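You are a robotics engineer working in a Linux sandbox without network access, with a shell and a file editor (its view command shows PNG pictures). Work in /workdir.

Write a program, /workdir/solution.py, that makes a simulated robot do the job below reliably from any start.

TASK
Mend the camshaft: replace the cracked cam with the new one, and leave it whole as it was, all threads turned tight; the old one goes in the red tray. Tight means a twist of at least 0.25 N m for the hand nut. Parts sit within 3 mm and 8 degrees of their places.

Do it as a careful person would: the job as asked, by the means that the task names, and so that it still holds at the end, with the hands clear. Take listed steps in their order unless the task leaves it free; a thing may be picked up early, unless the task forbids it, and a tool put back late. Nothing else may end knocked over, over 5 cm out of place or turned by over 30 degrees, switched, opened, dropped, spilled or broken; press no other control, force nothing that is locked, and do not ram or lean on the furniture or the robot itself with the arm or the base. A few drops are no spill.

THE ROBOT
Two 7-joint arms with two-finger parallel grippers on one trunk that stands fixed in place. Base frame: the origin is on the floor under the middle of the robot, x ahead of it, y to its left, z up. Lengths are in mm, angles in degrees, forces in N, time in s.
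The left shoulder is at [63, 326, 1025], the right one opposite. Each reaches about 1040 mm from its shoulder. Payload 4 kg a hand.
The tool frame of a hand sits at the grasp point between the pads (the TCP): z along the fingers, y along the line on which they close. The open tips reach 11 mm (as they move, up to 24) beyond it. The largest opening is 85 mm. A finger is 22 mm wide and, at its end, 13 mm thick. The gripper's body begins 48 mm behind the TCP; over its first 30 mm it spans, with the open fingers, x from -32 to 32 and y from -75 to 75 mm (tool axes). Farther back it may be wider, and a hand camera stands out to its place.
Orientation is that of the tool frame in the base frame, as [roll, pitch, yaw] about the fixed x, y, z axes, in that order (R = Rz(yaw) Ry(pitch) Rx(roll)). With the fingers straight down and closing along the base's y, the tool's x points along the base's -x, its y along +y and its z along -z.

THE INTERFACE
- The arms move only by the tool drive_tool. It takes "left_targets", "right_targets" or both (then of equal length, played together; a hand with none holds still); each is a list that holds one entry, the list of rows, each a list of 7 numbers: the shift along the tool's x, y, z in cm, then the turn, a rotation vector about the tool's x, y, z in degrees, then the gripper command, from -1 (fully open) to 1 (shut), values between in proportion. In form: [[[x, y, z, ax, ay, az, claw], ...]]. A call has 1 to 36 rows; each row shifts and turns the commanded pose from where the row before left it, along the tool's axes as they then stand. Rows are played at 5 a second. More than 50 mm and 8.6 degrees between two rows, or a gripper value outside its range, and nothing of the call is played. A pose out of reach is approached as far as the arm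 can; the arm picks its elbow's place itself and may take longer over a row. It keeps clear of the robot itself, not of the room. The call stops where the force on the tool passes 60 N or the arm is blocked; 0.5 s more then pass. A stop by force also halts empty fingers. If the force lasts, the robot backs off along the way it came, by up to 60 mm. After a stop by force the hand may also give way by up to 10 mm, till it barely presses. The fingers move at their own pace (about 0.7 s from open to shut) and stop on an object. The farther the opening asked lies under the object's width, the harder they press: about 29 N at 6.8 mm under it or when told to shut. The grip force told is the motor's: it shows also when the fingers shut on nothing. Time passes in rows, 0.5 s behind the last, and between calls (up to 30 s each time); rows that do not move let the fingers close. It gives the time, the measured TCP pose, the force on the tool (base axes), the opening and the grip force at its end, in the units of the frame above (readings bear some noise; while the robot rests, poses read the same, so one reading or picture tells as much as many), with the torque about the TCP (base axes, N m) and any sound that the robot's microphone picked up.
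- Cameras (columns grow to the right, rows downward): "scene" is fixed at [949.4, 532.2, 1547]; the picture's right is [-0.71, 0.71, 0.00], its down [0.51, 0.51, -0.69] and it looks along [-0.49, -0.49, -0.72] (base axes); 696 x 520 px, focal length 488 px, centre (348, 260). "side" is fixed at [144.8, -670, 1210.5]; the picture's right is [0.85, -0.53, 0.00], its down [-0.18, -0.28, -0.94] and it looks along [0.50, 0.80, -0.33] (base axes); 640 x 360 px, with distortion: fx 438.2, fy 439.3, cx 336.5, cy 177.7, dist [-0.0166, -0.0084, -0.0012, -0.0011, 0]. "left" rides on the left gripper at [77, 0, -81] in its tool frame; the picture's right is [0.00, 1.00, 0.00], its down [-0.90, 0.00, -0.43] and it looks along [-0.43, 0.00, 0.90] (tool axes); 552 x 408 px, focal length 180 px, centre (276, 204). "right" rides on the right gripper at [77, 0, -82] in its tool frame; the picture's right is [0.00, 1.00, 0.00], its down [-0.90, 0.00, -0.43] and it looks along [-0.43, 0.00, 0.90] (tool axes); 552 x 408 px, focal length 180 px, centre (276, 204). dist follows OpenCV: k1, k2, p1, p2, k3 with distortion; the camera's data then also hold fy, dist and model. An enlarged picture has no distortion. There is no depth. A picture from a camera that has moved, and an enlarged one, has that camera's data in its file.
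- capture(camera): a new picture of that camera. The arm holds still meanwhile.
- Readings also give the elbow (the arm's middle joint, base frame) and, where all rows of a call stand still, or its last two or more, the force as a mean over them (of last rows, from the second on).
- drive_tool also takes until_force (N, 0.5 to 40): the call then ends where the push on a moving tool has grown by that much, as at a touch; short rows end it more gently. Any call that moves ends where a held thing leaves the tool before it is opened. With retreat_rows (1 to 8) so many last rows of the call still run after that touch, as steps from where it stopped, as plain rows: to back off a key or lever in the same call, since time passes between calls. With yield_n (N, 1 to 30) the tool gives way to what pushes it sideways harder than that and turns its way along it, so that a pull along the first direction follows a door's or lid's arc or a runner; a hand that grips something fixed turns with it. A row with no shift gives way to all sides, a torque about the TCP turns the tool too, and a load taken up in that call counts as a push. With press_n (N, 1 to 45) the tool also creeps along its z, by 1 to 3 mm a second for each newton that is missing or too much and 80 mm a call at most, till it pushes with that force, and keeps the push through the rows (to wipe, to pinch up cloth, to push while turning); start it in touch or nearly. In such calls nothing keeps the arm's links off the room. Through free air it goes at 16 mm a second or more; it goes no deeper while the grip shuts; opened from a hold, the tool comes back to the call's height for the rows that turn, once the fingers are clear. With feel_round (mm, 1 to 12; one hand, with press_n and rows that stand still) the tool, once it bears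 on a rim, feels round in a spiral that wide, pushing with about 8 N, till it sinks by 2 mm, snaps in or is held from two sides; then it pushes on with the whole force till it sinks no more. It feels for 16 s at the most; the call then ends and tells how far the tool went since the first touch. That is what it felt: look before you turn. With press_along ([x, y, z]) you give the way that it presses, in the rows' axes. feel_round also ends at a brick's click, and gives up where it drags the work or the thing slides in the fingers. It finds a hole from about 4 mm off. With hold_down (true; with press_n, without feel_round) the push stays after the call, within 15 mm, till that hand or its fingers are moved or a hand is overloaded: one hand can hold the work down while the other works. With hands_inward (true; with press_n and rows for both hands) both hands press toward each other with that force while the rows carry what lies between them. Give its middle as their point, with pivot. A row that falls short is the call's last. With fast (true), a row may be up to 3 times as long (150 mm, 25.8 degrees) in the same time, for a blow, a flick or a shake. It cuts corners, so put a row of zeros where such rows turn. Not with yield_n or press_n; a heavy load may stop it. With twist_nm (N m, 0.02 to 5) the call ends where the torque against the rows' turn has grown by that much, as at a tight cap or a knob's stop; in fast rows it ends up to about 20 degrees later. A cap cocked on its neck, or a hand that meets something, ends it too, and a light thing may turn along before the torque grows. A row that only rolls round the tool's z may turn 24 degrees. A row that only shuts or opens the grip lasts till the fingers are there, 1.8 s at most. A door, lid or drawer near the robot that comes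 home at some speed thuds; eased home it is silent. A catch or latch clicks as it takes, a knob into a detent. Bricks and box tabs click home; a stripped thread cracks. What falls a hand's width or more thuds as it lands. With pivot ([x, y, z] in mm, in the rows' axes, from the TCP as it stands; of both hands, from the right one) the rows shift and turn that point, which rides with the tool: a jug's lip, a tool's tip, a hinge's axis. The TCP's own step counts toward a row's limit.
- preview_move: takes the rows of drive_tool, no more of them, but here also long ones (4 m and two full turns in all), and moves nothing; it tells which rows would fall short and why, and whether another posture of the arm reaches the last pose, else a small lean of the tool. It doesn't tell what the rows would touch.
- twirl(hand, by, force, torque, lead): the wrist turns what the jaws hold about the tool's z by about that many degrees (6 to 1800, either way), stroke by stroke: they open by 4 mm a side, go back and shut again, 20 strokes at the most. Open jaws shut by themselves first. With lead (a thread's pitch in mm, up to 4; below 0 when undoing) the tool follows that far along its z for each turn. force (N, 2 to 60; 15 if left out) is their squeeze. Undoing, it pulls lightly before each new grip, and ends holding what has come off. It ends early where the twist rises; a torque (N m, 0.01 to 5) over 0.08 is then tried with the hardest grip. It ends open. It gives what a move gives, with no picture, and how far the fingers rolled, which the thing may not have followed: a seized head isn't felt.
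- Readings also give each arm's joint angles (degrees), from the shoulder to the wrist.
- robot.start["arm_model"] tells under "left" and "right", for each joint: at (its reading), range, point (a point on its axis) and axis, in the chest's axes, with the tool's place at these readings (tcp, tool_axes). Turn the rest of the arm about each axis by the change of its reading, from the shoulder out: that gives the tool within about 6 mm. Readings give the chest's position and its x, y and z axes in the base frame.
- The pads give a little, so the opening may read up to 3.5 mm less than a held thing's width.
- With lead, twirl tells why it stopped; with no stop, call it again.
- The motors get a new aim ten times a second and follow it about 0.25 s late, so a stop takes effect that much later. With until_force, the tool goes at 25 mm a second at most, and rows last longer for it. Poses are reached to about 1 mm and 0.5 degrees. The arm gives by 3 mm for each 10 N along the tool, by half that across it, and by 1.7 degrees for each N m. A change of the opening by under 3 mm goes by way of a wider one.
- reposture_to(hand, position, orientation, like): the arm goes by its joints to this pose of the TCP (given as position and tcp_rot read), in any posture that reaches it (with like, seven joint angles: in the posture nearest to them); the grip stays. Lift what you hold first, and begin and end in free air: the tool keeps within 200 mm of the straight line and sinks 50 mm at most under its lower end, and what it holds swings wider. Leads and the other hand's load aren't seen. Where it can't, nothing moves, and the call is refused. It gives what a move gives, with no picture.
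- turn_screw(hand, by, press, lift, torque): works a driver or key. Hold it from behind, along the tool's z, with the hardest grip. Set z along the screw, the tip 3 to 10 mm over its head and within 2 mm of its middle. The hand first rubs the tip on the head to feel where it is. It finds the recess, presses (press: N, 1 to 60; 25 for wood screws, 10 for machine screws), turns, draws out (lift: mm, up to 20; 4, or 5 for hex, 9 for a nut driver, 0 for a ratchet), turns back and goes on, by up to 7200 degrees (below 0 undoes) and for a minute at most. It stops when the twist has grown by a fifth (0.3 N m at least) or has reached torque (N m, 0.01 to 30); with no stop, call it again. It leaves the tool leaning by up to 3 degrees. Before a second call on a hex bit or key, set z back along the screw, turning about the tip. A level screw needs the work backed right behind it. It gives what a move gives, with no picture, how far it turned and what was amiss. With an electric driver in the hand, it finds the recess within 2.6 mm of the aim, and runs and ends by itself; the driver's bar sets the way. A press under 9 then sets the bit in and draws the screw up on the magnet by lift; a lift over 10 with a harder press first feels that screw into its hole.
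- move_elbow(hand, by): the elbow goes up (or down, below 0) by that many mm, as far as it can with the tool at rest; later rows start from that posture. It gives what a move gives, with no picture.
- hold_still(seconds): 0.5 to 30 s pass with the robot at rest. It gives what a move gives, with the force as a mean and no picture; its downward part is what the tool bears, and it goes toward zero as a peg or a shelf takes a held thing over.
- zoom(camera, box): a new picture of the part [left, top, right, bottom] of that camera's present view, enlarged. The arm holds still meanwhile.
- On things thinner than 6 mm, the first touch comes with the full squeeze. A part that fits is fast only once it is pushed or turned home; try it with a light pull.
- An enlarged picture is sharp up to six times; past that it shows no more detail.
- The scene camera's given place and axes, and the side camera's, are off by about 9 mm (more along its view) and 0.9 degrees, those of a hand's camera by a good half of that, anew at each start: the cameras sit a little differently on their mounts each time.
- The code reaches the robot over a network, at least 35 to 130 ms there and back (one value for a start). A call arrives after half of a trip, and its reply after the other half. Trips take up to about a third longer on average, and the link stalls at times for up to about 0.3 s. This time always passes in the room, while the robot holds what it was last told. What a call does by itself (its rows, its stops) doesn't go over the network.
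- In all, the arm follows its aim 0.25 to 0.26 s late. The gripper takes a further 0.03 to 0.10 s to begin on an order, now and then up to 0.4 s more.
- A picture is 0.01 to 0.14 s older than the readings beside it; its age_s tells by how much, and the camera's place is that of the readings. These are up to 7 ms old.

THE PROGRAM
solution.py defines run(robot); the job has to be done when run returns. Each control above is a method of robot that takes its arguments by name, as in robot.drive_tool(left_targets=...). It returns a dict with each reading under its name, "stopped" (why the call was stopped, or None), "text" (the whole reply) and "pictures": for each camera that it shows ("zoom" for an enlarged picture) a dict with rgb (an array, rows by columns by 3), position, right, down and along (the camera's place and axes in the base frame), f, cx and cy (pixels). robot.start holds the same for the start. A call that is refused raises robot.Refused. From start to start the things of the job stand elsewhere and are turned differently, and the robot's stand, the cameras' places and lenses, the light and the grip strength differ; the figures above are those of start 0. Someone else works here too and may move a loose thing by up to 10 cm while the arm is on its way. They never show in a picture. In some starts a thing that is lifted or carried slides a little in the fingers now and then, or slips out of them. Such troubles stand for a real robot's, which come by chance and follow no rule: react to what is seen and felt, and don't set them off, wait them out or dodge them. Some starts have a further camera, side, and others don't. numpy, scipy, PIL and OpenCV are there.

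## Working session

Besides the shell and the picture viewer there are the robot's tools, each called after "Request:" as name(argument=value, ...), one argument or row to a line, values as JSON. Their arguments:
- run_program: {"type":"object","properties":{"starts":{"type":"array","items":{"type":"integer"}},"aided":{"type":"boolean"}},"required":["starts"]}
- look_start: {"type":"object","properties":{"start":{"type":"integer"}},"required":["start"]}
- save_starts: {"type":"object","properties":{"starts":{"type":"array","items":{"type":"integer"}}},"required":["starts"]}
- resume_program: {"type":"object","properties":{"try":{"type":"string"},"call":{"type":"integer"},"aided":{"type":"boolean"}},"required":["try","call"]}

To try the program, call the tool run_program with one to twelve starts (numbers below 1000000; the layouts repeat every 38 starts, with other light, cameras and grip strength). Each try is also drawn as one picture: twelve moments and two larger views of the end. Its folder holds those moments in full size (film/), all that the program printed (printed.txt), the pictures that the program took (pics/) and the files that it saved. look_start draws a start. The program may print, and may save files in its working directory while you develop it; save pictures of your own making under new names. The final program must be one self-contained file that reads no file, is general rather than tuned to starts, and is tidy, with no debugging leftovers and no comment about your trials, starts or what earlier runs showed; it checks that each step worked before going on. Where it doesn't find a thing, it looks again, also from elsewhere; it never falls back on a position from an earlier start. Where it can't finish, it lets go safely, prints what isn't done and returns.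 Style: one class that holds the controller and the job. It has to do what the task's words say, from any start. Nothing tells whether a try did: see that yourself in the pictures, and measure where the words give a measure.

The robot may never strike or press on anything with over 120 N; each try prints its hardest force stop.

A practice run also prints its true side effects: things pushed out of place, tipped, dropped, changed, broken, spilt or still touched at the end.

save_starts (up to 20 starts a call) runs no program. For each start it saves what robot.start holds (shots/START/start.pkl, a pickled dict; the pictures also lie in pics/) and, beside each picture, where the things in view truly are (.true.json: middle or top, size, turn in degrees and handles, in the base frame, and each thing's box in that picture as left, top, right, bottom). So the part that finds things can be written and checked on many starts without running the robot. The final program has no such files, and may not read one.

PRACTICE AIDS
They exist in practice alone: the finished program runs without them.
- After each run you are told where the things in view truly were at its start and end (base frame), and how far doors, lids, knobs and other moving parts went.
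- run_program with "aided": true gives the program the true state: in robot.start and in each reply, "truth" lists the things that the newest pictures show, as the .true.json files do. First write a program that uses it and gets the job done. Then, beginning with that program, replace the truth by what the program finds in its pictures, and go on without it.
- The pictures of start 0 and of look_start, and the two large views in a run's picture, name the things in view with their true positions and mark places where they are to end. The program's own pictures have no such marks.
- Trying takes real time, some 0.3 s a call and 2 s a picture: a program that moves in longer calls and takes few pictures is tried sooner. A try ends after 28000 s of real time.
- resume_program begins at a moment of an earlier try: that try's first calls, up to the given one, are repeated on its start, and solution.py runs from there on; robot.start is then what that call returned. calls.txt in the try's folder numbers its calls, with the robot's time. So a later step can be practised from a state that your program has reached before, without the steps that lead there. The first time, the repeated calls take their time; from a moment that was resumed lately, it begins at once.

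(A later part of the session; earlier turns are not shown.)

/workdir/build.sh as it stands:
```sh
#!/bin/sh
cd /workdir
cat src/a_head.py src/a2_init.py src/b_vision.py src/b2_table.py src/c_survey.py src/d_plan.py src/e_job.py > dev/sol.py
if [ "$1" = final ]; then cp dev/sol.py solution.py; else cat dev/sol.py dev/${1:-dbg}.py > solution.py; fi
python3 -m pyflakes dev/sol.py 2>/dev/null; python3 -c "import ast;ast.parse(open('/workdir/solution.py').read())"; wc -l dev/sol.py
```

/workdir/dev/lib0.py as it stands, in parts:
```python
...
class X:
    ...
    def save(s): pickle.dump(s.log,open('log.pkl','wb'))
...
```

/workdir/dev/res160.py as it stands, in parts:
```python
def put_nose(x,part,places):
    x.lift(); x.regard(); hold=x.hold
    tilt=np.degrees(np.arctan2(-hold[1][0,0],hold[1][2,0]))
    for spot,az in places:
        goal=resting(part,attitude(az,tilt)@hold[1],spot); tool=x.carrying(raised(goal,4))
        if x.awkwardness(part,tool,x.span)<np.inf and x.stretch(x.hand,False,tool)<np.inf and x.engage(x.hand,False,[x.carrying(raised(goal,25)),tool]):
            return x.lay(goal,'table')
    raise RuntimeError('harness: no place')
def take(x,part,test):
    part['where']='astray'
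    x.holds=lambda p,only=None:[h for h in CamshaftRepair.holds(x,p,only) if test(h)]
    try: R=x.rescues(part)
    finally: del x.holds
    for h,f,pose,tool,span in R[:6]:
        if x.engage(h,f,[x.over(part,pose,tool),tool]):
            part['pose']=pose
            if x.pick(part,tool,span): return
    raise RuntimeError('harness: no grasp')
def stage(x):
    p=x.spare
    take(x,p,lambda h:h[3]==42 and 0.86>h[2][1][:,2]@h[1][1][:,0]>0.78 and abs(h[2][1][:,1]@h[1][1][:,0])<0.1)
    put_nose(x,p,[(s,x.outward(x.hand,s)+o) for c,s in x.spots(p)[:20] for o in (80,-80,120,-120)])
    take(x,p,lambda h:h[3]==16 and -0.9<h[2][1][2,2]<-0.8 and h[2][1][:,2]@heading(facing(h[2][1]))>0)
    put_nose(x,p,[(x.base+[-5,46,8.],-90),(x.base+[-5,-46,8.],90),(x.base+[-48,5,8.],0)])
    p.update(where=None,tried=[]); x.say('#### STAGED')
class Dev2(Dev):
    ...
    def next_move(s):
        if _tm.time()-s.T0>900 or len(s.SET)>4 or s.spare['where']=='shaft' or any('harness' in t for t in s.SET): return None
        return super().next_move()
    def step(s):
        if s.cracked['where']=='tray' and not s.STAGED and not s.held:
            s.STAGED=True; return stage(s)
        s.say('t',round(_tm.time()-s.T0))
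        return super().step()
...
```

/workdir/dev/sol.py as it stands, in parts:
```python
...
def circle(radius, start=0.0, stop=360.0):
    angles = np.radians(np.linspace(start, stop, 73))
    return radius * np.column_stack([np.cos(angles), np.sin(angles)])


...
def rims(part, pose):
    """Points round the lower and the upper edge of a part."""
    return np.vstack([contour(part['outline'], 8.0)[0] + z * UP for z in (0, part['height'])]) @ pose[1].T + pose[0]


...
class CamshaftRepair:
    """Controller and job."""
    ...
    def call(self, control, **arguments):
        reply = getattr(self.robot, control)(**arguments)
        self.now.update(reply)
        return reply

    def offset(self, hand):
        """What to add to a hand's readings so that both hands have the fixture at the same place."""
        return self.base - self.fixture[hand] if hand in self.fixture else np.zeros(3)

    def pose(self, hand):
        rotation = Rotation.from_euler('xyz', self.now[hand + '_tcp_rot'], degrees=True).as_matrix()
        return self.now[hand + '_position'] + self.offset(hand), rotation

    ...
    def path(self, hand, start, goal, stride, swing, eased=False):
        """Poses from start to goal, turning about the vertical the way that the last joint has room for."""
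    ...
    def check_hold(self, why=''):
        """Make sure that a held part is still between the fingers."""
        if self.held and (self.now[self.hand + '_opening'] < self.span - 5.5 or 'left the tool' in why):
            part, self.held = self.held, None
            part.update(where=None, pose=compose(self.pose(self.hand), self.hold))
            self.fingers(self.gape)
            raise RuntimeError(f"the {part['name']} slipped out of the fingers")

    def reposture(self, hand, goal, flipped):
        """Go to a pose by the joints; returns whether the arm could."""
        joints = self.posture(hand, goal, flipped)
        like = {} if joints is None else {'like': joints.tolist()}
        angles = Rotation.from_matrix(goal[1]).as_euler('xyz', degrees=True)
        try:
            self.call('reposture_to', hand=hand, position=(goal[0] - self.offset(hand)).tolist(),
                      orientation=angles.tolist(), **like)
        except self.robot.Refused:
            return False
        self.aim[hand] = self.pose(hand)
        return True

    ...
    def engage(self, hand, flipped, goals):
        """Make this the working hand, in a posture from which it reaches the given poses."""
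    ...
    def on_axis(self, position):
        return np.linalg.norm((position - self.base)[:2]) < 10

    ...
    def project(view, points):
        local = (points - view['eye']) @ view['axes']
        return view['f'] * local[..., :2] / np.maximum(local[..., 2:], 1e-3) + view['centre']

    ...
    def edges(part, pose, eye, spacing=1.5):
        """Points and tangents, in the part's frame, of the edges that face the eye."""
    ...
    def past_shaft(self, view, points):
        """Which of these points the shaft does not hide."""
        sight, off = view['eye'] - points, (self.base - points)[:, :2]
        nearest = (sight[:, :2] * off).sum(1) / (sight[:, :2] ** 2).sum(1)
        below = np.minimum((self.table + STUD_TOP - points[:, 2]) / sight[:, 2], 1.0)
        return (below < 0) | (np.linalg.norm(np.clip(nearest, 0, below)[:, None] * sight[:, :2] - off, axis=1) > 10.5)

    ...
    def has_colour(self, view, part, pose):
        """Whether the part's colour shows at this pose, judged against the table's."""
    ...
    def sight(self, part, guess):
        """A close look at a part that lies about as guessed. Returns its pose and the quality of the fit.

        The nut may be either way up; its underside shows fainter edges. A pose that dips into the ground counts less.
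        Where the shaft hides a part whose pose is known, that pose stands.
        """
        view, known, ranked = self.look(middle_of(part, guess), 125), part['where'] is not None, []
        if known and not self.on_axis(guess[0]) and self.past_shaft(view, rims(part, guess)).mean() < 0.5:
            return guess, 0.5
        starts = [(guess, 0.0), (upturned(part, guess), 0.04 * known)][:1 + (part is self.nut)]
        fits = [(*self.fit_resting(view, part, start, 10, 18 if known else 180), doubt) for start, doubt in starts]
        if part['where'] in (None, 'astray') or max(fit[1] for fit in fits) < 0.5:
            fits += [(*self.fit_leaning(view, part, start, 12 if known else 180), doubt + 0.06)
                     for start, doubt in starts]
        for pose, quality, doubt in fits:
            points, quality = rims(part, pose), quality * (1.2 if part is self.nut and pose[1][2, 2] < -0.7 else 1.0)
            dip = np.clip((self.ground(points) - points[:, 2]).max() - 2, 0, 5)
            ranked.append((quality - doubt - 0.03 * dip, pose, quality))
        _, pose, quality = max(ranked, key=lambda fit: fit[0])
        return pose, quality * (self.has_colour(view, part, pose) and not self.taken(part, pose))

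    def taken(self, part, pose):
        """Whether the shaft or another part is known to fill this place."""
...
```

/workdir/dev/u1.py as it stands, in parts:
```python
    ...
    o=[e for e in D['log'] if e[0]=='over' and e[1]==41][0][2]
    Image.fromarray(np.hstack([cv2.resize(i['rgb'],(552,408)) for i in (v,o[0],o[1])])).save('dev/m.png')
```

Request:
resume_program(
  try="035_start160",
  call=139,
)

```text
start 160: the program ran to its end; ended at 1292 s after 186 calls; force stops 0; side effects: cam new on the floor; picture: runs/039_start160/film.png
truly, at the start (base frame, mm): cam middle [623.0, 145.0, 748.0], turned 49.0 degrees; spacer tube middle [585.0, 0.0, 816.0], turned -90.0 degrees; cam middle [573.0, 0.0, 854.0], turned -90.0 degrees; bearing bush middle [585.0, 0.0, 870.0], turned -90.0 degrees; hand nut middle [585.0, 0.0, 890.0], turned -90.0 degrees; cracked cam middle [573.0, 0.0, 778.0], turned -90.0 degrees; worn tray top [536.0, -185.0, 744.0], turned -94.0 degrees; red tray middle [536.0, -185.0, 757.0], turned -94.0 degrees
truly, at the end (base frame, mm): cam middle [716.0, 25.0, 8.0], turned 140.0 degrees; spacer tube middle [717.0, 84.0, 770.0], turned -77.0 degrees; cam middle [549.0, 247.0, 748.0], turned -120.0 degrees; bearing bush middle [681.0, -131.0, 748.0], turned -95.0 degrees; hand nut middle [524.0, 146.0, 752.0], turned 89.0 degrees; cracked cam middle [637.0, 0.0, 758.0], turned -170.0 degrees; worn tray top [536.0, -185.0, 744.0], turned -94.0 degrees
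Not done: the new cam is not on the shaft.
Not done: the spacer tube is not on the shaft.
Not done: the upper cam is not on the shaft.
Not done: the bearing bush is not on the shaft.
Not done: the hand nut is not on the shaft.
Not done: the hand nut is not tight.
Done: the new cam is in, the hand nut is tight and the cracked cam lies in the tray.
{'the new cam slipped out of the fingers': 1}
```

```bash
cd /workdir && cp dev/final_034.py solution.py; cut -c1-220 runs/039_start160/trace.txt | grep -v "still\|slide to" | head -70
```

```text
[572 #3] reposture_to left None [-3.7, 3.4, 1.0, 123.3, 100.6, -36.3, -73.0]
[572 #4] engage left True True
[572 #4] pick new cam z [0.62, -0.53, -0.57] az -41 42.0
[577 #7] sight new cam astray q 0.73 [ 28.5 152.6   0.1] shift [ 0.1 -0.4  0.1] axis [-0.0, 0.0, 1.0]
[586 #11] picked True 41.8 34.7 [3.4, 52.0, 4.5, 123.7, 44.7, -54.1, -7.0]
[588 #13] fit_held new cam q 0.78 shift [ 1.2 -0.1 -0.7] rot [-0.9 -1.  -0.1]
[599 #18] reposture_to left stopped (left hand): the held thing left the tool; the commanded pose is now the measured one [-12.4, 23.6, 2.1, 78.5, 25.2, 50.8, -48.0]
[599 #19] engage left False True
[599 #19] lay table [ 81.1 208.5  45.3] 159 -0.0
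[604 #20]   stop None [681.4 239.7 823.4] [0.1, -0.1, 0.0] 30.1 thud
[605 #21] t 26
[605 #22] engage left False True
[613 #26] overlook (np.float64(126.28064512506268), False) 2
[613 #27] sight new cam None q 0.0 [-26.6 239.9  19.7] shift [ 1.4  2.8 -1.2] axis [0.4, 0.5, -0.77]
[613 #28] sight new cam None q 0.0 [132.4  95.2  20.9] shift [-23.6  19.2   0. ] axis [-0.1, -0.99, -0.0]
[613 #29] sight new cam None q 0.35 [-38.5 236.1  45.3] shift [-7.5  4.1 -0. ] axis [0.86, -0.52, 0.0]
[613 #30] sight new cam None q 0.26 [156.9  84.   -0. ] shift [ 0.9  0.  -0. ] axis [0.0, -0.0, 1.0]
[613 #31] sight new cam None q 0.0 [  -9.6 -124.9   45.5] shift [-5.8  8.4  0.2] axis [0.06, 0.86, -0.51]
[613 #32] sight new cam None q 0.0 [  78.5 -112.6   45.3] shift [-10.7   9.6   0. ] axis [-0.61, 0.8, 0.0]
[613 #33] sight new cam None q 0.0 [-51.2  45.4  26.9] shift [ 0.8 -6.6 -2. ] axis [-0.99, -0.0, -0.1]
[613 #34] sight new cam None q 0.34 [-145.4  564.1   42.5] shift [-17.3   5.5  -2.8] axis [1.0, -0.0, -0.1]
[613 #35] sight new cam None q 0.19 [-126.5  139.8   20.9] shift [-1.1  7.9  0. ] axis [0.02, -1.0, 0.0]
[613 #36] sight new cam None q 0.27 [-21.5 227.5  45.3] shift [-8.4 11.5  0. ] axis [-0.98, 0.2, -0.0]
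[613 #37] engage left False True
[686 #41] overlook (260, False) 2
[686 #42] sight new cam None q 0.35 [-28.4 241.2  26.1] shift [ 15.6 -17.8   5.2] axis [0.31, 0.25, -0.92]
[686 #43] sight new cam None q 0.4 [-32.4 241.5  45.7] shift [15.6  0.4  0.4] axis [0.62, -0.18, -0.77]
[686 #44] sight new cam None q 0.25 [157.3  69.   -0. ] shift [ 1.3  5.  -0. ] axis [-0.0, -0.0, 1.0]
[686 #45] sight new cam None q 0.4 [-32.7 241.3  47.3] shift [-0.8  2.7  2. ] axis [0.64, -0.14, -0.76]
[686 #46] sight new cam None q 0.21 [  7.  -79.2  45.3] shift [ 2.5  3.6 -0. ] axis [0.99, 0.15, 0.0]
[686 #47] sight new cam None q 0.19 [  11.5 -112.6   20.9] shift [-1.  -1.9 -0. ] axis [0.97, 0.23, -0.0]
[686 #48] sight new cam None q 0.28 [  47.3 -109.8   17.3] shift [ 6.8  1.  -3.6] axis [0.99, 0.11, 0.05]
[686 #49] sight new cam None q 0.31 [ 25.8 -51.4  28.9] shift [-9.8 -2.2 -0. ] axis [-0.93, -0.36, 0.0]
[686 #50] sight new cam None q 0.38 [  -5.9 -164.5   40.5] shift [-10.1 -11.1  -4.8] axis [0.94, -0.06, 0.33]
[686 #51] sight new cam None q 0.29 [ 11.8 -37.8  53.3] shift [-1.3  2.2  0. ] axis [0.91, 0.42, 0.0]
[757 #54] engage right False True
[761 #58] overlook (-260, False) 2
[761 #59] sight new cam None q 0.0 [  76.1 -144.    45.3] shift [-5.  0. -0.] axis [0.87, 0.48, 0.0]
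[761 #60] sight new cam None q 0.24 [18.7 76.7 45.3] shift [-0.8 -0.6 -0. ] axis [-0.93, 0.36, 0.0]
[761 #61] sight new cam None q 0.25 [ 36.4 100.1  20.9] shift [-0.1 -2.6 -0. ] axis [0.93, -0.36, -0.0]
[761 #62] sight new cam None q 0.3 [-21.5 186.1  40.4] shift [11.6  4.2 -4.9] axis [-0.86, 0.44, 0.27]
[761 #63] sight new cam None q 0.35 [29.3 37.1 53.3] shift [ 1.8 -0.2  0. ] axis [-0.91, 0.41, -0.0]
[761 #64] sight new cam None q 0.38 [40.7 -7.2 50.8] shift [ 2.1 -3.4 -2.5] axis [0.56, 0.81, -0.16]
[761 #65] sight new cam None q 0.77 [32.7 44.  28.9] shift [5.2 6.7 0. ] axis [-0.91, 0.42, -0.0]
[761 #65] t 333
[761 #65] == rescue new cam [32.7 44.  28.9] axis [-0.91, 0.42, -0.0]
[761 #65] shove? new cam
[829 #68] engage left False True
[851 #74] shoved True [-13.4  42.4  92.6]
[851 #74] t 367
[851 #75] engage left False True
[858 #79] overlook (np.float64(26.37050377565379), False) 2
[858 #80] sight new cam None q 0.32 [ 38.6 -11.3  28.9] shift [-1.4  0.7  0. ] axis [0.07, 1.0, -0.0]
[858 #81] sight new cam None q 0.23 [-32.4 233.3  20.9] shift [-4.4 -3.8 -0. ] axis [0.5, 0.86, -0.0]
[858 #82] sight new cam None q 0.0 [130.6  95.7  20.9] shift [-29.4  19.7  -0. ] axis [0.17, -0.99, -0.0]
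[858 #83] sight new cam None q 0.24 [156.  87.   0.] shift [-0. -1.  0.] axis [-0.0, -0.0, 1.0]
[858 #84] sight new cam None q 0.0 [  91.  -115.4   46.2] shift [-4.5  3.4  0.9] axis [-0.84, 0.01, -0.55]
[858 #85] sight new cam None q 0.25 [-34.4 222.5  45.3] shift [-5.2 -7.4 -0. ] axis [0.4, 0.92, 0.0]
[858 #86] sight new cam None q 0.35 [-27.  218.   43.4] shift [-1.9  2.  -1.9] axis [-0.85, 0.51, 0.12]
[858 #87] sight new cam None q 0.13 [-103.6  -20.4   20.9] shift [-3.6 -0.4  0. ] axis [0.01, 1.0, 0.0]
[858 #88] sight new cam None q 0.0 [-49.3 -38.6  51. ] shift [14.6 18.8 -2.3] axis [-0.0, -0.98, 0.21]
[858 #89] sight new cam None q 0.0 [-22.5  47.3  30.9] shift [ 21.5 -12.7   2. ] axis [-0.0, 1.0, 0.1]
[858 #90] engage left False True
[926 #94] overlook (260, False) 2
[926 #95] sight new cam None q 0.28 [-52.7 265.3  20.9] shift [-8.7  6.3 -0. ] axis [-0.48, -0.88, -0.0]
[926 #96] sight new cam None q 0.4 [-32.4 241.6  46.3] shift [15.6  0.6  1. ] axis [0.62, -0.22, -0.76]
[926 #97] sight new cam None q 0.25 [157.5  69.4   0. ] shift [1.5 5.4 0. ] axis [-0.0, 0.0, 1.0]
[926 #98] sight new cam None q 0.27 [  32.8 -112.1   21.3] shift [-7.7 -1.4  0.4] axis [0.93, 0.36, -0.01]
[926 #99] sight new cam None q 0.0 [   2.8 -183.8   11.4] shift [-9.4  1.6 -9.5] axis [0.93, -0.07, 0.35]
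[926 #100] sight new cam None q 0.34 [ 25.4 -49.6  29.5] shift [-10.2  -0.4   0.7] axis [-0.93, -0.37, 0.0]
```

View /workdir/runs/039_start160/film.png

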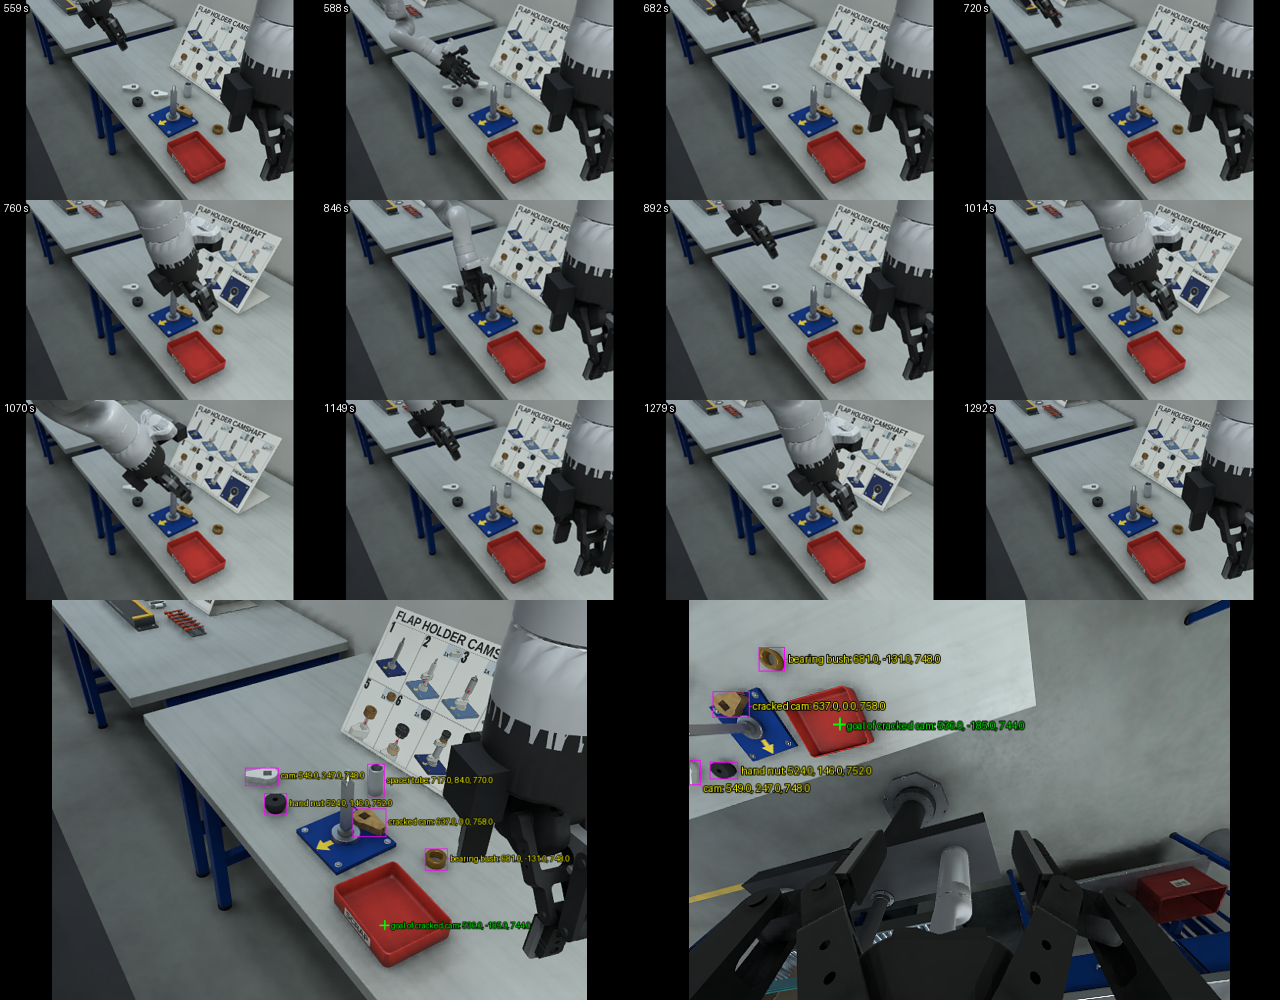

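```bash
cd /workdir && cat > dev/u4.py <<'E'
import sys,pickle; sys.path.insert(0,'dev')
from sol import *
from PIL import Image
D=pickle.load(open('runs/039_start160/log.pkl','rb'))
st=[e[2] for e in D['log'] if e[0]=='state'][-1]
x=CamshaftRepair.__new__(CamshaftRepair); x.__dict__.update(st)
e=[e for e in D['log'] if e[0]=='rest' and e[1]==65][0]; v=e[2]; pose=e[6][0]
im=v['rgb'].copy(); pts,_=x.edges(x.spare,pose,v['eye'])
for u in x.project(v,pts@pose[1].T+pose[0]): cv2.circle(im,tuple(int(round(k)) for k in u),1,(255,0,0),-1)
o=[e for e in D['log'] if e[0]=='over' and e[1]==26][0][2]
o2=[e for e in D['log'] if e[0]=='over' and e[1]==58][0][2]
Image.fromarray(np.vstack([np.hstack([cv2.resize(i,(552,408)) for i in (v['rgb'],im,o2[1]['rgb'])]),np.hstack([cv2.resize(i['rgb'],(552,408)) for i in (o[0],o[1],o2[0])])])).save('dev/m.png')
print([(e[1],round(e[6][1],2)) for e in D['log'] if e[0]=='rest' and e[6][1]>0.44])
E
python3 dev/u4.py; grep -n "thud\|shove" runs/039_start160/trace.txt
```

```text
[(7, 0.73), (65, 0.77), (130, 0.55), (132, 0.53), (134, 0.61), (184, 0.75)]
10:[604 #20]   stop None [681.4 239.7 823.4] [0.1, -0.1, 0.0] 30.1 thud
47:[761 #65] shove? new cam
49:[851 #74] shoved True [-13.4  42.4  92.6]
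```

View /workdir/dev/m.png

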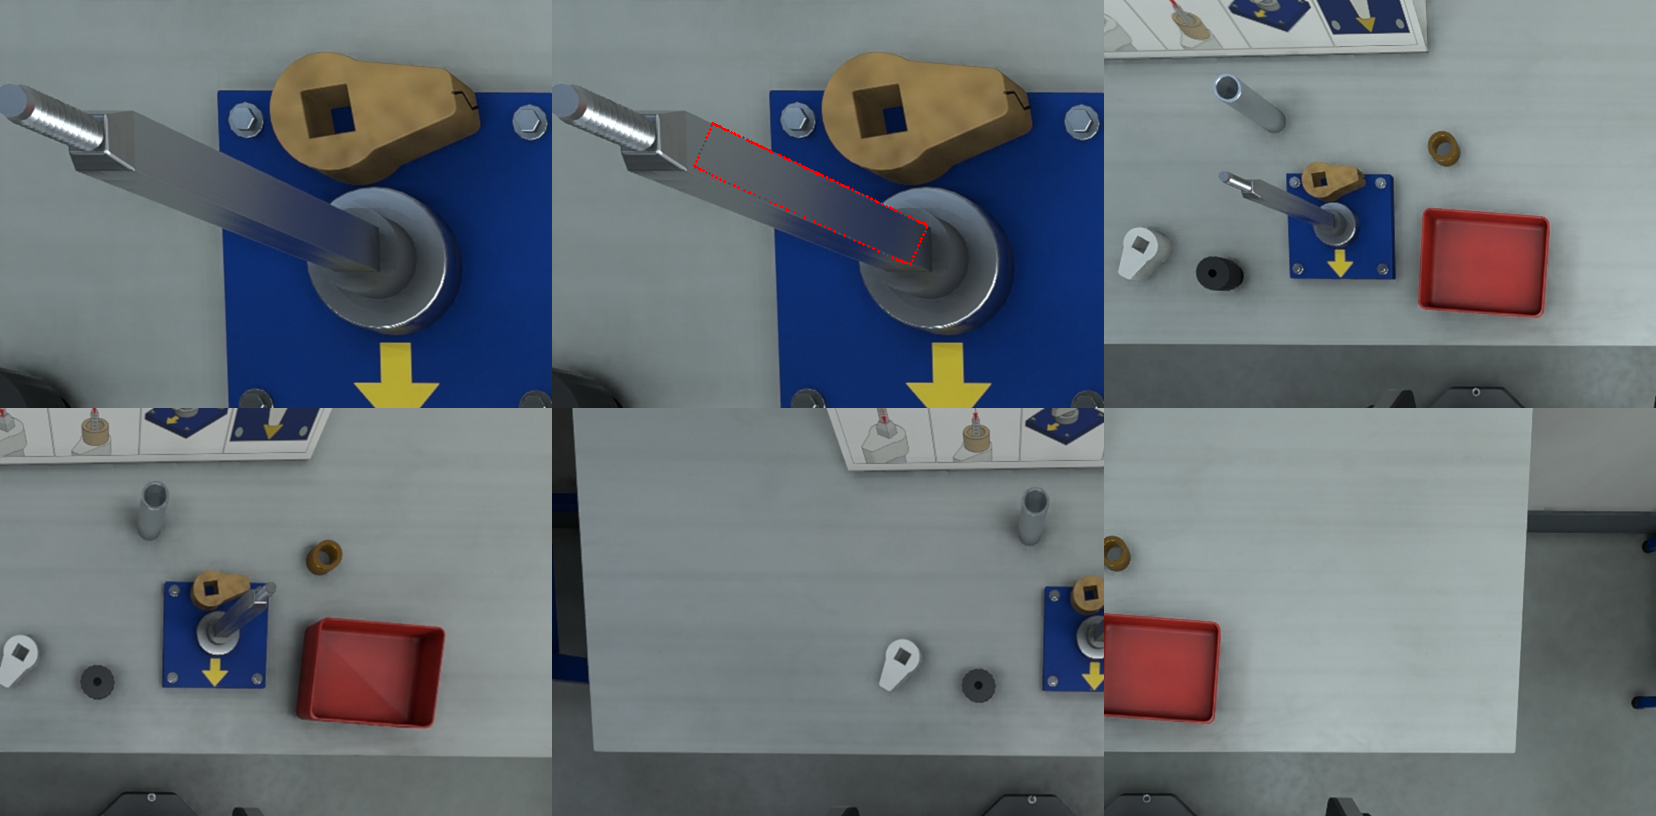

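```bash
cd /workdir && python3 - <<'E'
import glob
def anysub(a,b):
    hits=[f for f in glob.glob('src/*.py') if a in open(f).read()]
    assert len(hits)==1,(a,hits); s=open(hits[0]).read(); assert s.count(a)==1; open(hits[0],'w').write(s.replace(a,b))
anysub("""        if known and not self.on_axis(guess[0]) and self.past_shaft(view, rims(part, guess)).mean() < 0.5:
            return guess, 0.5
""","""        if known and self.hidden(view, part, guess) > 0.5:
            return guess, 0.5
""")
anysub("""        return pose, quality * (self.has_colour(view, part, pose) and not self.taken(part, pose))
""","""        credible = self.has_colour(view, part, pose) and self.hidden(view, part, pose) < 0.7
        return pose, quality * (credible and not self.taken(part, pose))

    def hidden(self, view, part, pose):
        \"\"\"Share of a part beside the shaft that the shaft hides.\"\"\"
        return 0.0 if self.on_axis(pose[0]) else 1 - self.past_shaft(view, rims(part, pose)).mean()
""")
anysub("""            self.call('reposture_to', hand=hand, position=(goal[0] - self.offset(hand)).tolist(),
                      orientation=angles.tolist(), **like)
        except self.robot.Refused:
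            return False
        self.aim[hand] = self.pose(hand)
""","""            reply = self.call('reposture_to', hand=hand, position=(goal[0] - self.offset(hand)).tolist(),
                              orientation=angles.tolist(), **like)
        except self.robot.Refused:
            return False
        self.aim[hand] = self.pose(hand)
        self.check_hold(str(reply['stopped']))
""")
s=open('dev/res160.py').read()
s=s.replace("if x.engage(h,f,","if not f and x.engage(h,f,")
s=s.replace("0.86>h[2][1][:,2]@h[1][1][:,0]>0.78","0.55>h[2][1][:,2]@h[1][1][:,0]>0.45")
s=s.replace("for o in (80,-80,120,-120)","for o in (130,-130,110,-110,80,-80)")
s=s.replace("""    take(x,p,lambda h:h[3]==42""","""    if p['pose'][1][2,0]>-0.8:
      take(x,p,lambda h:h[3]==42""").replace("""    put_nose(x,p,[(s,""","""      put_nose(x,p,[(s,""")
s=s.replace("""        if s.cracked['where']=='tray' and not s.STAGED and not s.held:
            s.STAGED=True; return stage(s)""","""        if not s.STAGED and not s.held and s.spare['where'] and (s.spare['where']=='table' or s.spare['pose'][1][2,0]<-0.8):
            stage(s); s.STAGED=True; return
        if any('harness' in t for t in s.SET): s.STAGED=True""")
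s=s.replace(" or any('harness' in t for t in s.SET): return None",": return None").replace("s.T0>900","s.T0>660")
s=s.replace("if not s.STAGED and not s.held","if any('harness' in t for t in s.SET): s.STAGED=True\n        if not s.STAGED and not s.held")
open('dev/res160.py','w').write(s)
E
./build.sh && cat dev/res160.py >> solution.py; python3 -c "import ast;ast.parse(open('solution.py').read())"
cat > dev/u5.py <<'E'
import sys,pickle,glob; sys.path.insert(0,'dev')
from sol import *
rows=[]
for f in sorted(glob.glob('runs/*/log.pkl'))[-60:]:
    try: D=pickle.load(open(f,'rb'))
    except Exception as e: continue
    x=CamshaftRepair.__new__(CamshaftRepair); x.__dict__.update(D['end'])
    if x.base is None: continue
    P={p['name']:p for p in x.parts}
    for e in D['log']:
        if e[0]=='rest' and e[6][1]>0.38:
            h=x.hidden(e[2],P[e[3]],e[6][0])
            if h>0.3: print(f[5:-8],e[1],e[3],e[5][0],round(e[6][1],2),round(h,2),(e[6][0][0]-x.base).round())
            rows.append(h)
print(len(rows))
E
timeout 200 python3 dev/u5.py
```

```text
1638 dev/sol.py
024_start114 374 hand nut None 0.43 0.44 [  51. -120.   19.]
024_start114 416 hand nut None 0.4 0.5 [ 61. -96.  16.]
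024_start114 468 hand nut None 0.41 0.5 [ 53. 108.  15.]
024_start114 493 hand nut None 0.45 0.44 [ 62. -95.  16.]
024_start114 538 hand nut None 0.43 0.41 [  48. -123.   19.]
024_start114 579 hand nut None 0.45 0.38 [ 63. -92.  17.]
024_start114 613 hand nut None 0.43 0.41 [  49. -123.   19.]
024_start114 736 hand nut None 0.43 0.41 [ 68. -88.  17.]
024_start114 765 hand nut None 0.43 0.47 [55. 14. 23.]
024_start114 863 hand nut None 0.43 0.41 [  49. -122.   19.]
024_start114 903 hand nut None 0.42 0.38 [ 67. -90.  16.]
024_start114 932 hand nut None 0.39 0.47 [59. 12. 23.]
030_start258 578 new cam None 0.58 0.5 [ 49. -23.  29.]
030_start258 605 new cam None 0.53 0.5 [ 40. -20.  29.]
030_start258 640 new cam None 0.55 0.5 [ 47. -22.  29.]
030_start258 674 new cam None 0.51 0.5 [ 50. -23.  29.]
030_start258 833 new cam None 0.52 0.5 [ 47. -22.  29.]
030_start258 866 new cam None 0.59 0.5 [ 56. -25.  30.]
037_start160 123 cracked cam None 0.4 0.52 [47. -8. 54.]
037_start160 139 cracked cam None 0.4 0.52 [46. -8. 54.]
037_start160 169 cracked cam None 0.39 0.52 [46. -8. 54.]
037_start160 183 cracked cam None 0.4 0.52 [46. -8. 54.]
037_start160 196 cracked cam None 0.43 0.43 [32. 11. 48.]
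037_start160 232 cracked cam None 0.4 0.43 [32. 11. 48.]
037_start160 249 cracked cam None 0.38 0.52 [46. -8. 54.]
037_start160 283 cracked cam None 0.4 0.43 [32. 10. 48.]
037_start160 313 cracked cam None 0.44 0.45 [46. 13. 55.]
037_start160 314 cracked cam None 0.41 0.52 [46. -8. 54.]
039_start160 65 new cam None 0.77 0.5 [33. 44. 29.]
039_start160 184 new cam None 0.75 0.5 [32. 44. 29.]
1079
```

```bash
cd /workdir && python3 - <<'E'
import glob
def anysub(a,b):
    hits=[f for f in glob.glob('src/*.py') if a in open(f).read()]
    assert len(hits)==1,(a,hits); s=open(hits[0]).read(); assert s.count(a)==1; open(hits[0],'w').write(s.replace(a,b))
anysub("if known and self.hidden(view, part, guess) > 0.5:","if known and self.hidden(view, part, guess):")
anysub("""        credible = self.has_colour(view, part, pose) and self.hidden(view, part, pose) < 0.7
        return pose, quality * (credible and not self.taken(part, pose))
""","""        doubtful = self.hidden(view, part, pose) or self.taken(part, pose)
        return pose, quality * (self.has_colour(view, part, pose) and not doubtful)
""")
anysub("""        \"\"\"Share of a part beside the shaft that the shaft hides.\"\"\"
        return 0.0 if self.on_axis(pose[0]) else 1 - self.past_shaft(view, rims(part, pose)).mean()
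""","""        \"\"\"Whether the shaft hides much of a part that lies beside it.\"\"\"
        return not self.on_axis(pose[0]) and self.past_shaft(view, rims(part, pose)).mean() < 0.6
""")
E
./build.sh && cat dev/res160.py >> solution.py; python3 -c "import ast;ast.parse(open('solution.py').read())"; sed -n '/^def stage/,$p' solution.py
```

```text
1638 dev/sol.py
def stage(x):
    p=x.spare
    if p['pose'][1][2,0]>-0.8:
      take(x,p,lambda h:h[3]==42 and 0.55>h[2][1][:,2]@h[1][1][:,0]>0.45 and abs(h[2][1][:,1]@h[1][1][:,0])<0.1)
      put_nose(x,p,[(s,x.outward(x.hand,s)+o) for c,s in x.spots(p)[:20] for o in (130,-130,110,-110,80,-80)])
    take(x,p,lambda h:h[3]==16 and -0.9<h[2][1][2,2]<-0.8 and h[2][1][:,2]@heading(facing(h[2][1]))>0)
    put_nose(x,p,[(x.base+[-5,46,8.],-90),(x.base+[-5,-46,8.],90),(x.base+[-48,5,8.],0)])
    p.update(where=None,tried=[]); x.say('#### STAGED')
class Dev2(Dev):
    T0=_tm.time(); STAGED=False
    def next_move(s):
        if _tm.time()-s.T0>660 or len(s.SET)>4 or s.spare['where']=='shaft': return None
        return super().next_move()
    def step(s):
        if any('harness' in t for t in s.SET): s.STAGED=True
        if not s.STAGED and not s.held and s.spare['where'] and (s.spare['where']=='table' or s.spare['pose'][1][2,0]<-0.8):
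            stage(s); s.STAGED=True; return
        if any('harness' in t for t in s.SET): s.STAGED=True
        s.say('t',round(_tm.time()-s.T0))
        return super().step()
def run(robot):
    D=_pk.load(open('/workdir/runs/037_start160/log.pkl','rb'))
    st=[e[2] for e in D['log'] if e[0]=='state' and e[1]==36][0]
    x=Dev2.__new__(Dev2); x.__dict__.update(st); x.cells,x.room,x.inland=D['maps']; x.first=D['first']; x.robot=Count(robot); x.SET=[]
    shapes={'cracked cam':CAM,'new cam':CAM,'upper cam':CAM,'spacer tube':SPACER,'bearing bush':BUSH,'hand nut':NUT}
    for p in x.parts: p.update(shapes[p['name']])
    x.now.update({k:v for k,v in robot.start.items() if k!='pictures'}); x.aim={h:x.pose(h) for h in HANDS}; x.hand='left'
    x.cracked.update(where='tray',pose=(x.base+[50.3,11.8,10],turn(UP,-80)))
    finish(x)
```

Request:
resume_program(
  try="035_start160",
  call=139,
)

```text
start 160: the program ran to its end; ended at 977 s after 154 calls; force stops 0; side effects: none; picture: runs/040_start160/film.png
truly, at the start (base frame, mm): cam middle [623.0, 145.0, 748.0], turned 49.0 degrees; spacer tube middle [585.0, 0.0, 816.0], turned -90.0 degrees; cam middle [573.0, 0.0, 854.0], turned -90.0 degrees; bearing bush middle [585.0, 0.0, 870.0], turned -90.0 degrees; hand nut middle [585.0, 0.0, 890.0], turned -90.0 degrees; cracked cam middle [573.0, 0.0, 778.0], turned -90.0 degrees; worn tray top [536.0, -185.0, 744.0], turned -94.0 degrees; red tray middle [536.0, -185.0, 757.0], turned -94.0 degrees
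truly, at the end (base frame, mm): cam middle [573.0, 1.0, 778.0], turned -90.0 degrees; spacer tube middle [717.0, 84.0, 770.0], turned -77.0 degrees; cam middle [549.0, 247.0, 748.0], turned -120.0 degrees; bearing bush middle [681.0, -131.0, 748.0], turned -95.0 degrees; hand nut middle [524.0, 146.0, 752.0], turned 89.0 degrees; cracked cam middle [638.0, 0.0, 758.0], turned -171.0 degrees; worn tray top [536.0, -185.0, 744.0], turned -94.0 degrees
Not done: the spacer tube is not on the shaft.
Not done: the upper cam is not on the shaft.
Not done: the bearing bush is not on the shaft.
Not done: the hand nut is not on the shaft.
Not done: the hand nut is not tight.
Done: the new cam is in, the hand nut is tight and the cracked cam lies in the tray.
{'the new cam slipped out of the fingers': 1}
```

```bash
cd /workdir && cp dev/final_034.py solution.py; cut -c1-220 runs/040_start160/trace.txt | grep -v "still\|slide to" | head -110
```

```text
[560 #1] engage left False True
[560 #1] pick new cam z [0.38, -0.33, -0.87] az -41 42.0
[566 #4] sight new cam astray q 0.73 [ 28.2 152.9   0.1] shift [-0.2 -0.1  0.1] axis [-0.0, 0.0, 1.0]
[575 #8] picked True 41.6 34.9 [-7.3, 46.2, -24.9, 107.1, 18.7, 4.3, 16.0]
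[578 #9]   stop stopped in row 7 (left hand): the held thing left the tool [610.2 156.5 815.9] [-0.3, 0.4, 0.1] 30.6 
[579 #10] t 13
[579 #11] engage left False True
[585 #15] overlook (np.float64(91.37496959645763), False) 2
[585 #16] sight new cam None q 0.67 [ 33.4 150.2   0. ] shift [-2.6 -1.8  0. ] axis [-0.0, -0.0, 1.0]
[585 #17] sight new cam None q 0.24 [ 40.5 157.1  20.9] shift [-0.6  3.   0. ] axis [-0.71, -0.7, 0.0]
[585 #18] sight new cam None q 0.0 [-26.3 239.9  18.5] shift [ 1.7  2.8 -2.4] axis [0.38, 0.62, -0.68]
[585 #19] sight new cam None q 0.23 [ 18.9 141.1  45.3] shift [-2.2 -2.9  0. ] axis [0.83, 0.55, -0.0]
[585 #20] sight new cam None q 0.25 [-35.9 224.2  45.3] shift [-2.5 -3.9  0. ] axis [0.41, 0.91, -0.0]
[585 #21] sight new cam None q 0.0 [  80.3 -115.    45.3] shift [-8.9  7.2 -0. ] axis [-0.61, 0.8, 0.0]
[585 #22] sight new cam None q 0.0 [11.5 66.  25.1] shift [-4.5  2.  -3.8] axis [-0.0, -1.0, 0.06]
[585 #23] sight new cam None q 0.26 [156.8  79.6  -0. ] shift [ 0.8 -0.4 -0. ] axis [-0.0, -0.0, 1.0]
[585 #24] sight new cam None q 0.0 [-22.   50.3  29.8] shift [-2.   2.3  0.9] axis [0.0, 1.0, -0.06]
[585 #25] sight new cam None q 0.0 [23.5 51.8 53.8] shift [-0.5 -0.2  0.5] axis [-0.01, 1.0, -0.06]
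[585 #26] engage left False True
[585 #26] pick new cam z [0.38, -0.33, -0.87] az -41 42.0
[653 #29] sight new cam astray q 0.73 [ 33.2 149.8   0.1] shift [-0.2 -0.4  0.1] axis [-0.0, 0.0, 1.0]
[661 #33] picked True 41.7 35.0 [-6.8, 46.4, -24.7, 106.4, 18.5, 4.3, 15.8]
[664 #35] fit_held new cam q 0.68 shift [ 1.1  0.7 -0. ] rot [ 0.   0.  -0.3]
[664 #36] engage left False True
[664 #36] lay table [ 87.9 209.   45.3] 29 -0.0
[676 #39] fit_held new cam q 0.61 shift [2.1 1.  0.2] rot [ 0.   0.  -0.2]
[682 #41]   stop stopped in row 11 (left hand): TOUCH [659.4 233.8 790.8] [1.0, 0.0, 1.5] 41.7 
[682 #41] bear_down 45.3 rests at 1.1
[686 #44] sight new cam table q 0.6 [ 88.2 209.2  46.4] shift [0.4 0.2 1. ] axis [-0.5, 0.87, 0.0]
[686 #45] engage left False True
[686 #45] pick new cam z [0.43, 0.25, -0.87] az 30 16.0
[697 #49] sight new cam astray q 0.77 [ 87.7 210.5  46.4] shift [-0.6  1.3  0. ] axis [-0.5, 0.87, 0.0]
[707 #53] picked True 16.0 34.4 [36.3, 46.5, 23.4, 93.8, 16.7, 24.2, -66.9]
[709 #55] fit_held new cam q 0.82 shift [-1.3  2.5 -0.1] rot [-0.   0.  -0.4]
[709 #56] engage left False True
[709 #56] lay table [-13.   46.1  53.3] 0 0.0
[716 #58] fit_held new cam q 0.74 shift [-0.1  2.7 -0.1] rot [ 0. -0. -0.]
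[720 #60]   stop stopped in row 10 (left hand): TOUCH [579.9  50.9 804.7] [0.4, 0.0, 0.4] 16.0 
[720 #60] bear_down 53.3 rests at 2.8
[725 #63] sight new cam table q 0.57 [-12.6  46.3  53.4] shift [0.4 0.2 0.1] axis [1.0, 0.0, -0.0]
[725 #63] #### STAGED
[725 #63] t 180
[740 #68] reposture_to left None [46.0, 2.0, -5.7, 102.5, 19.6, 62.7, -58.7]
[740 #69] engage left False True
[744 #73] overlook (np.float64(27.778529848666853), False) 2
[744 #74] sight new cam None q 0.72 [-11.9  45.6  53.4] shift [0.1 1.6 0.1] axis [1.0, 0.0, -0.0]
[744 #74] t 240
[744 #74] == rescue new cam [-11.9  45.6  53.4] axis [1.0, 0.0, -0.0]
[744 #75] engage left False True
[744 #75] pick new cam z [0.0, -0.5, -0.87] az -90 16.0
[796 #78] sight new cam astray q 0.76 [-13.   45.4  56.7] shift [-1.1 -0.2  3.4] axis [1.0, 0.0, -0.01]
[810 #85] picked True 16.3 34.5 [-18.4, 57.1, -50.0, 88.0, 14.4, 40.9, 67.3]
[810 #85] t 274
[810 #86] fit_held new cam q 0.78 shift [ 1.1  0.  -0.1] rot [ 0.  -0.  -0.5]
[810 #87] lay table [ 86.5 208.4  45.3] 109 0.0
[828 #89] fit_held new cam q 0.82 shift [ 2.1  1.3 -0.1] rot [ 0.   0.  -0.1]
[833 #91]   stop stopped in row 11 (left hand): TOUCH [662.8 213.7 794.5] [-0.7, 0.2, 0.8] 16.3 
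[833 #91] bear_down 45.3 rests at 1.6
[838 #94] sight new cam table q 0.67 [ 86.5 208.3  45.3] shift [-0.  -0.1  0. ] axis [-0.34, 0.94, 0.0]
[838 #94] t 313
[838 #94] == rescue new cam [ 86.5 208.3  45.3] axis [-0.34, 0.94, 0.0]
[838 #95] engage left False True
[838 #95] pick new cam z [0.29, -0.81, -0.5] az 110 42.0
[852 #99] sight new cam astray q 0.64 [ 86.7 206.3  46.4] shift [ 0.2 -2.   1.1] axis [-0.32, 0.95, 0.01]
[862 #103] picked True 41.4 34.5 [-6.0, 61.0, 18.5, 86.7, -84.6, 75.9, -35.8]
[862 #103] t 331
[864 #105] fit_held new cam q 0.65 shift [ 1.4  0.2 -0.1] rot [0.  0.  0.4]
[864 #106] lay table [ 84. 216.   0.] 19 1.0
[876 #109] fit_held new cam q 0.72 shift [0.6 2.1 0. ] rot [-0.  -0.  -0.1]
[881 #111]   stop stopped in row 12 (left hand): TOUCH [664.1 215.4 765.3] [0.0, -1.5, 0.5] 41.4 
[881 #111] bear_down 0.0 rests at 0.1
[885 #114] sight new cam table q 0.78 [ 84.  216.7   0.1] shift [-0.1  0.7  0.1] axis [-0.0, 0.0, 1.0]
[885 #114] t 351
[885 #114] == transfer new cam table -> shaft [ 84.  216.7   0. ] 19
[885 #115] engage left False True
[885 #115] pick new cam z [0.0, 0.0, -1.0] az 19 42.0
[890 #118] sight new cam table q 0.67 [ 83.4 216.5   0.1] shift [-0.6 -0.2  0.1] axis [0.0, 0.0, 1.0]
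[898 #122] picked True 41.6 34.1 [20.5, 57.3, 22.7, 65.3, -21.9, 61.4, -15.8]
[898 #122] lay table [ 84. 216.   0.] -150 1.0
[906 #124] fit_held new cam q 0.67 shift [1.2 1.4 0.5] rot [ 0.  -0.  -0.5]
[911 #126]   stop stopped in row 11 (left hand): TOUCH [668.7 216.5 762.3] [0.7, 0.1, -0.7] 41.6 
[911 #126] bear_down 0.0 rests at 0.3
[915 #129] sight new cam table q 0.69 [ 84.2 216.2   0.1] shift [0.2 0.2 0.1] axis [-0.0, -0.0, 1.0]
[915 #129] t 373
[915 #129] == transfer new cam table -> shaft [ 84.2 216.2   0. ] -150
[933 #134] reposture_to right None [47.5, 28.5, -1.0, 87.8, -122.2, -17.8, 113.1]
[933 #135] engage right True True
[933 #135] pick new cam z [0.71, 0.41, -0.57] az 30 42.0
[938 #138] sight new cam table q 0.71 [ 83.9 216.2   0.1] shift [-0.3 -0.   0.1] axis [-0.0, 0.0, 1.0]
[947 #142] picked True 41.4 35.1 [73.5, 72.9, 51.5, 82.1, -141.3, 20.6, 92.2]
[950 #144] fit_held new cam q 0.71 shift [-0.2  1.1  0.1] rot [-0.   0.   0.3]
[962 #148]   stop stopped in row 3 (right hand): TOUCH [573.4   0.6 792.6] [-1.4, -0.6, 0.6] 41.4 
[962 #148] bear_down 30.0 rests at 0.2
```

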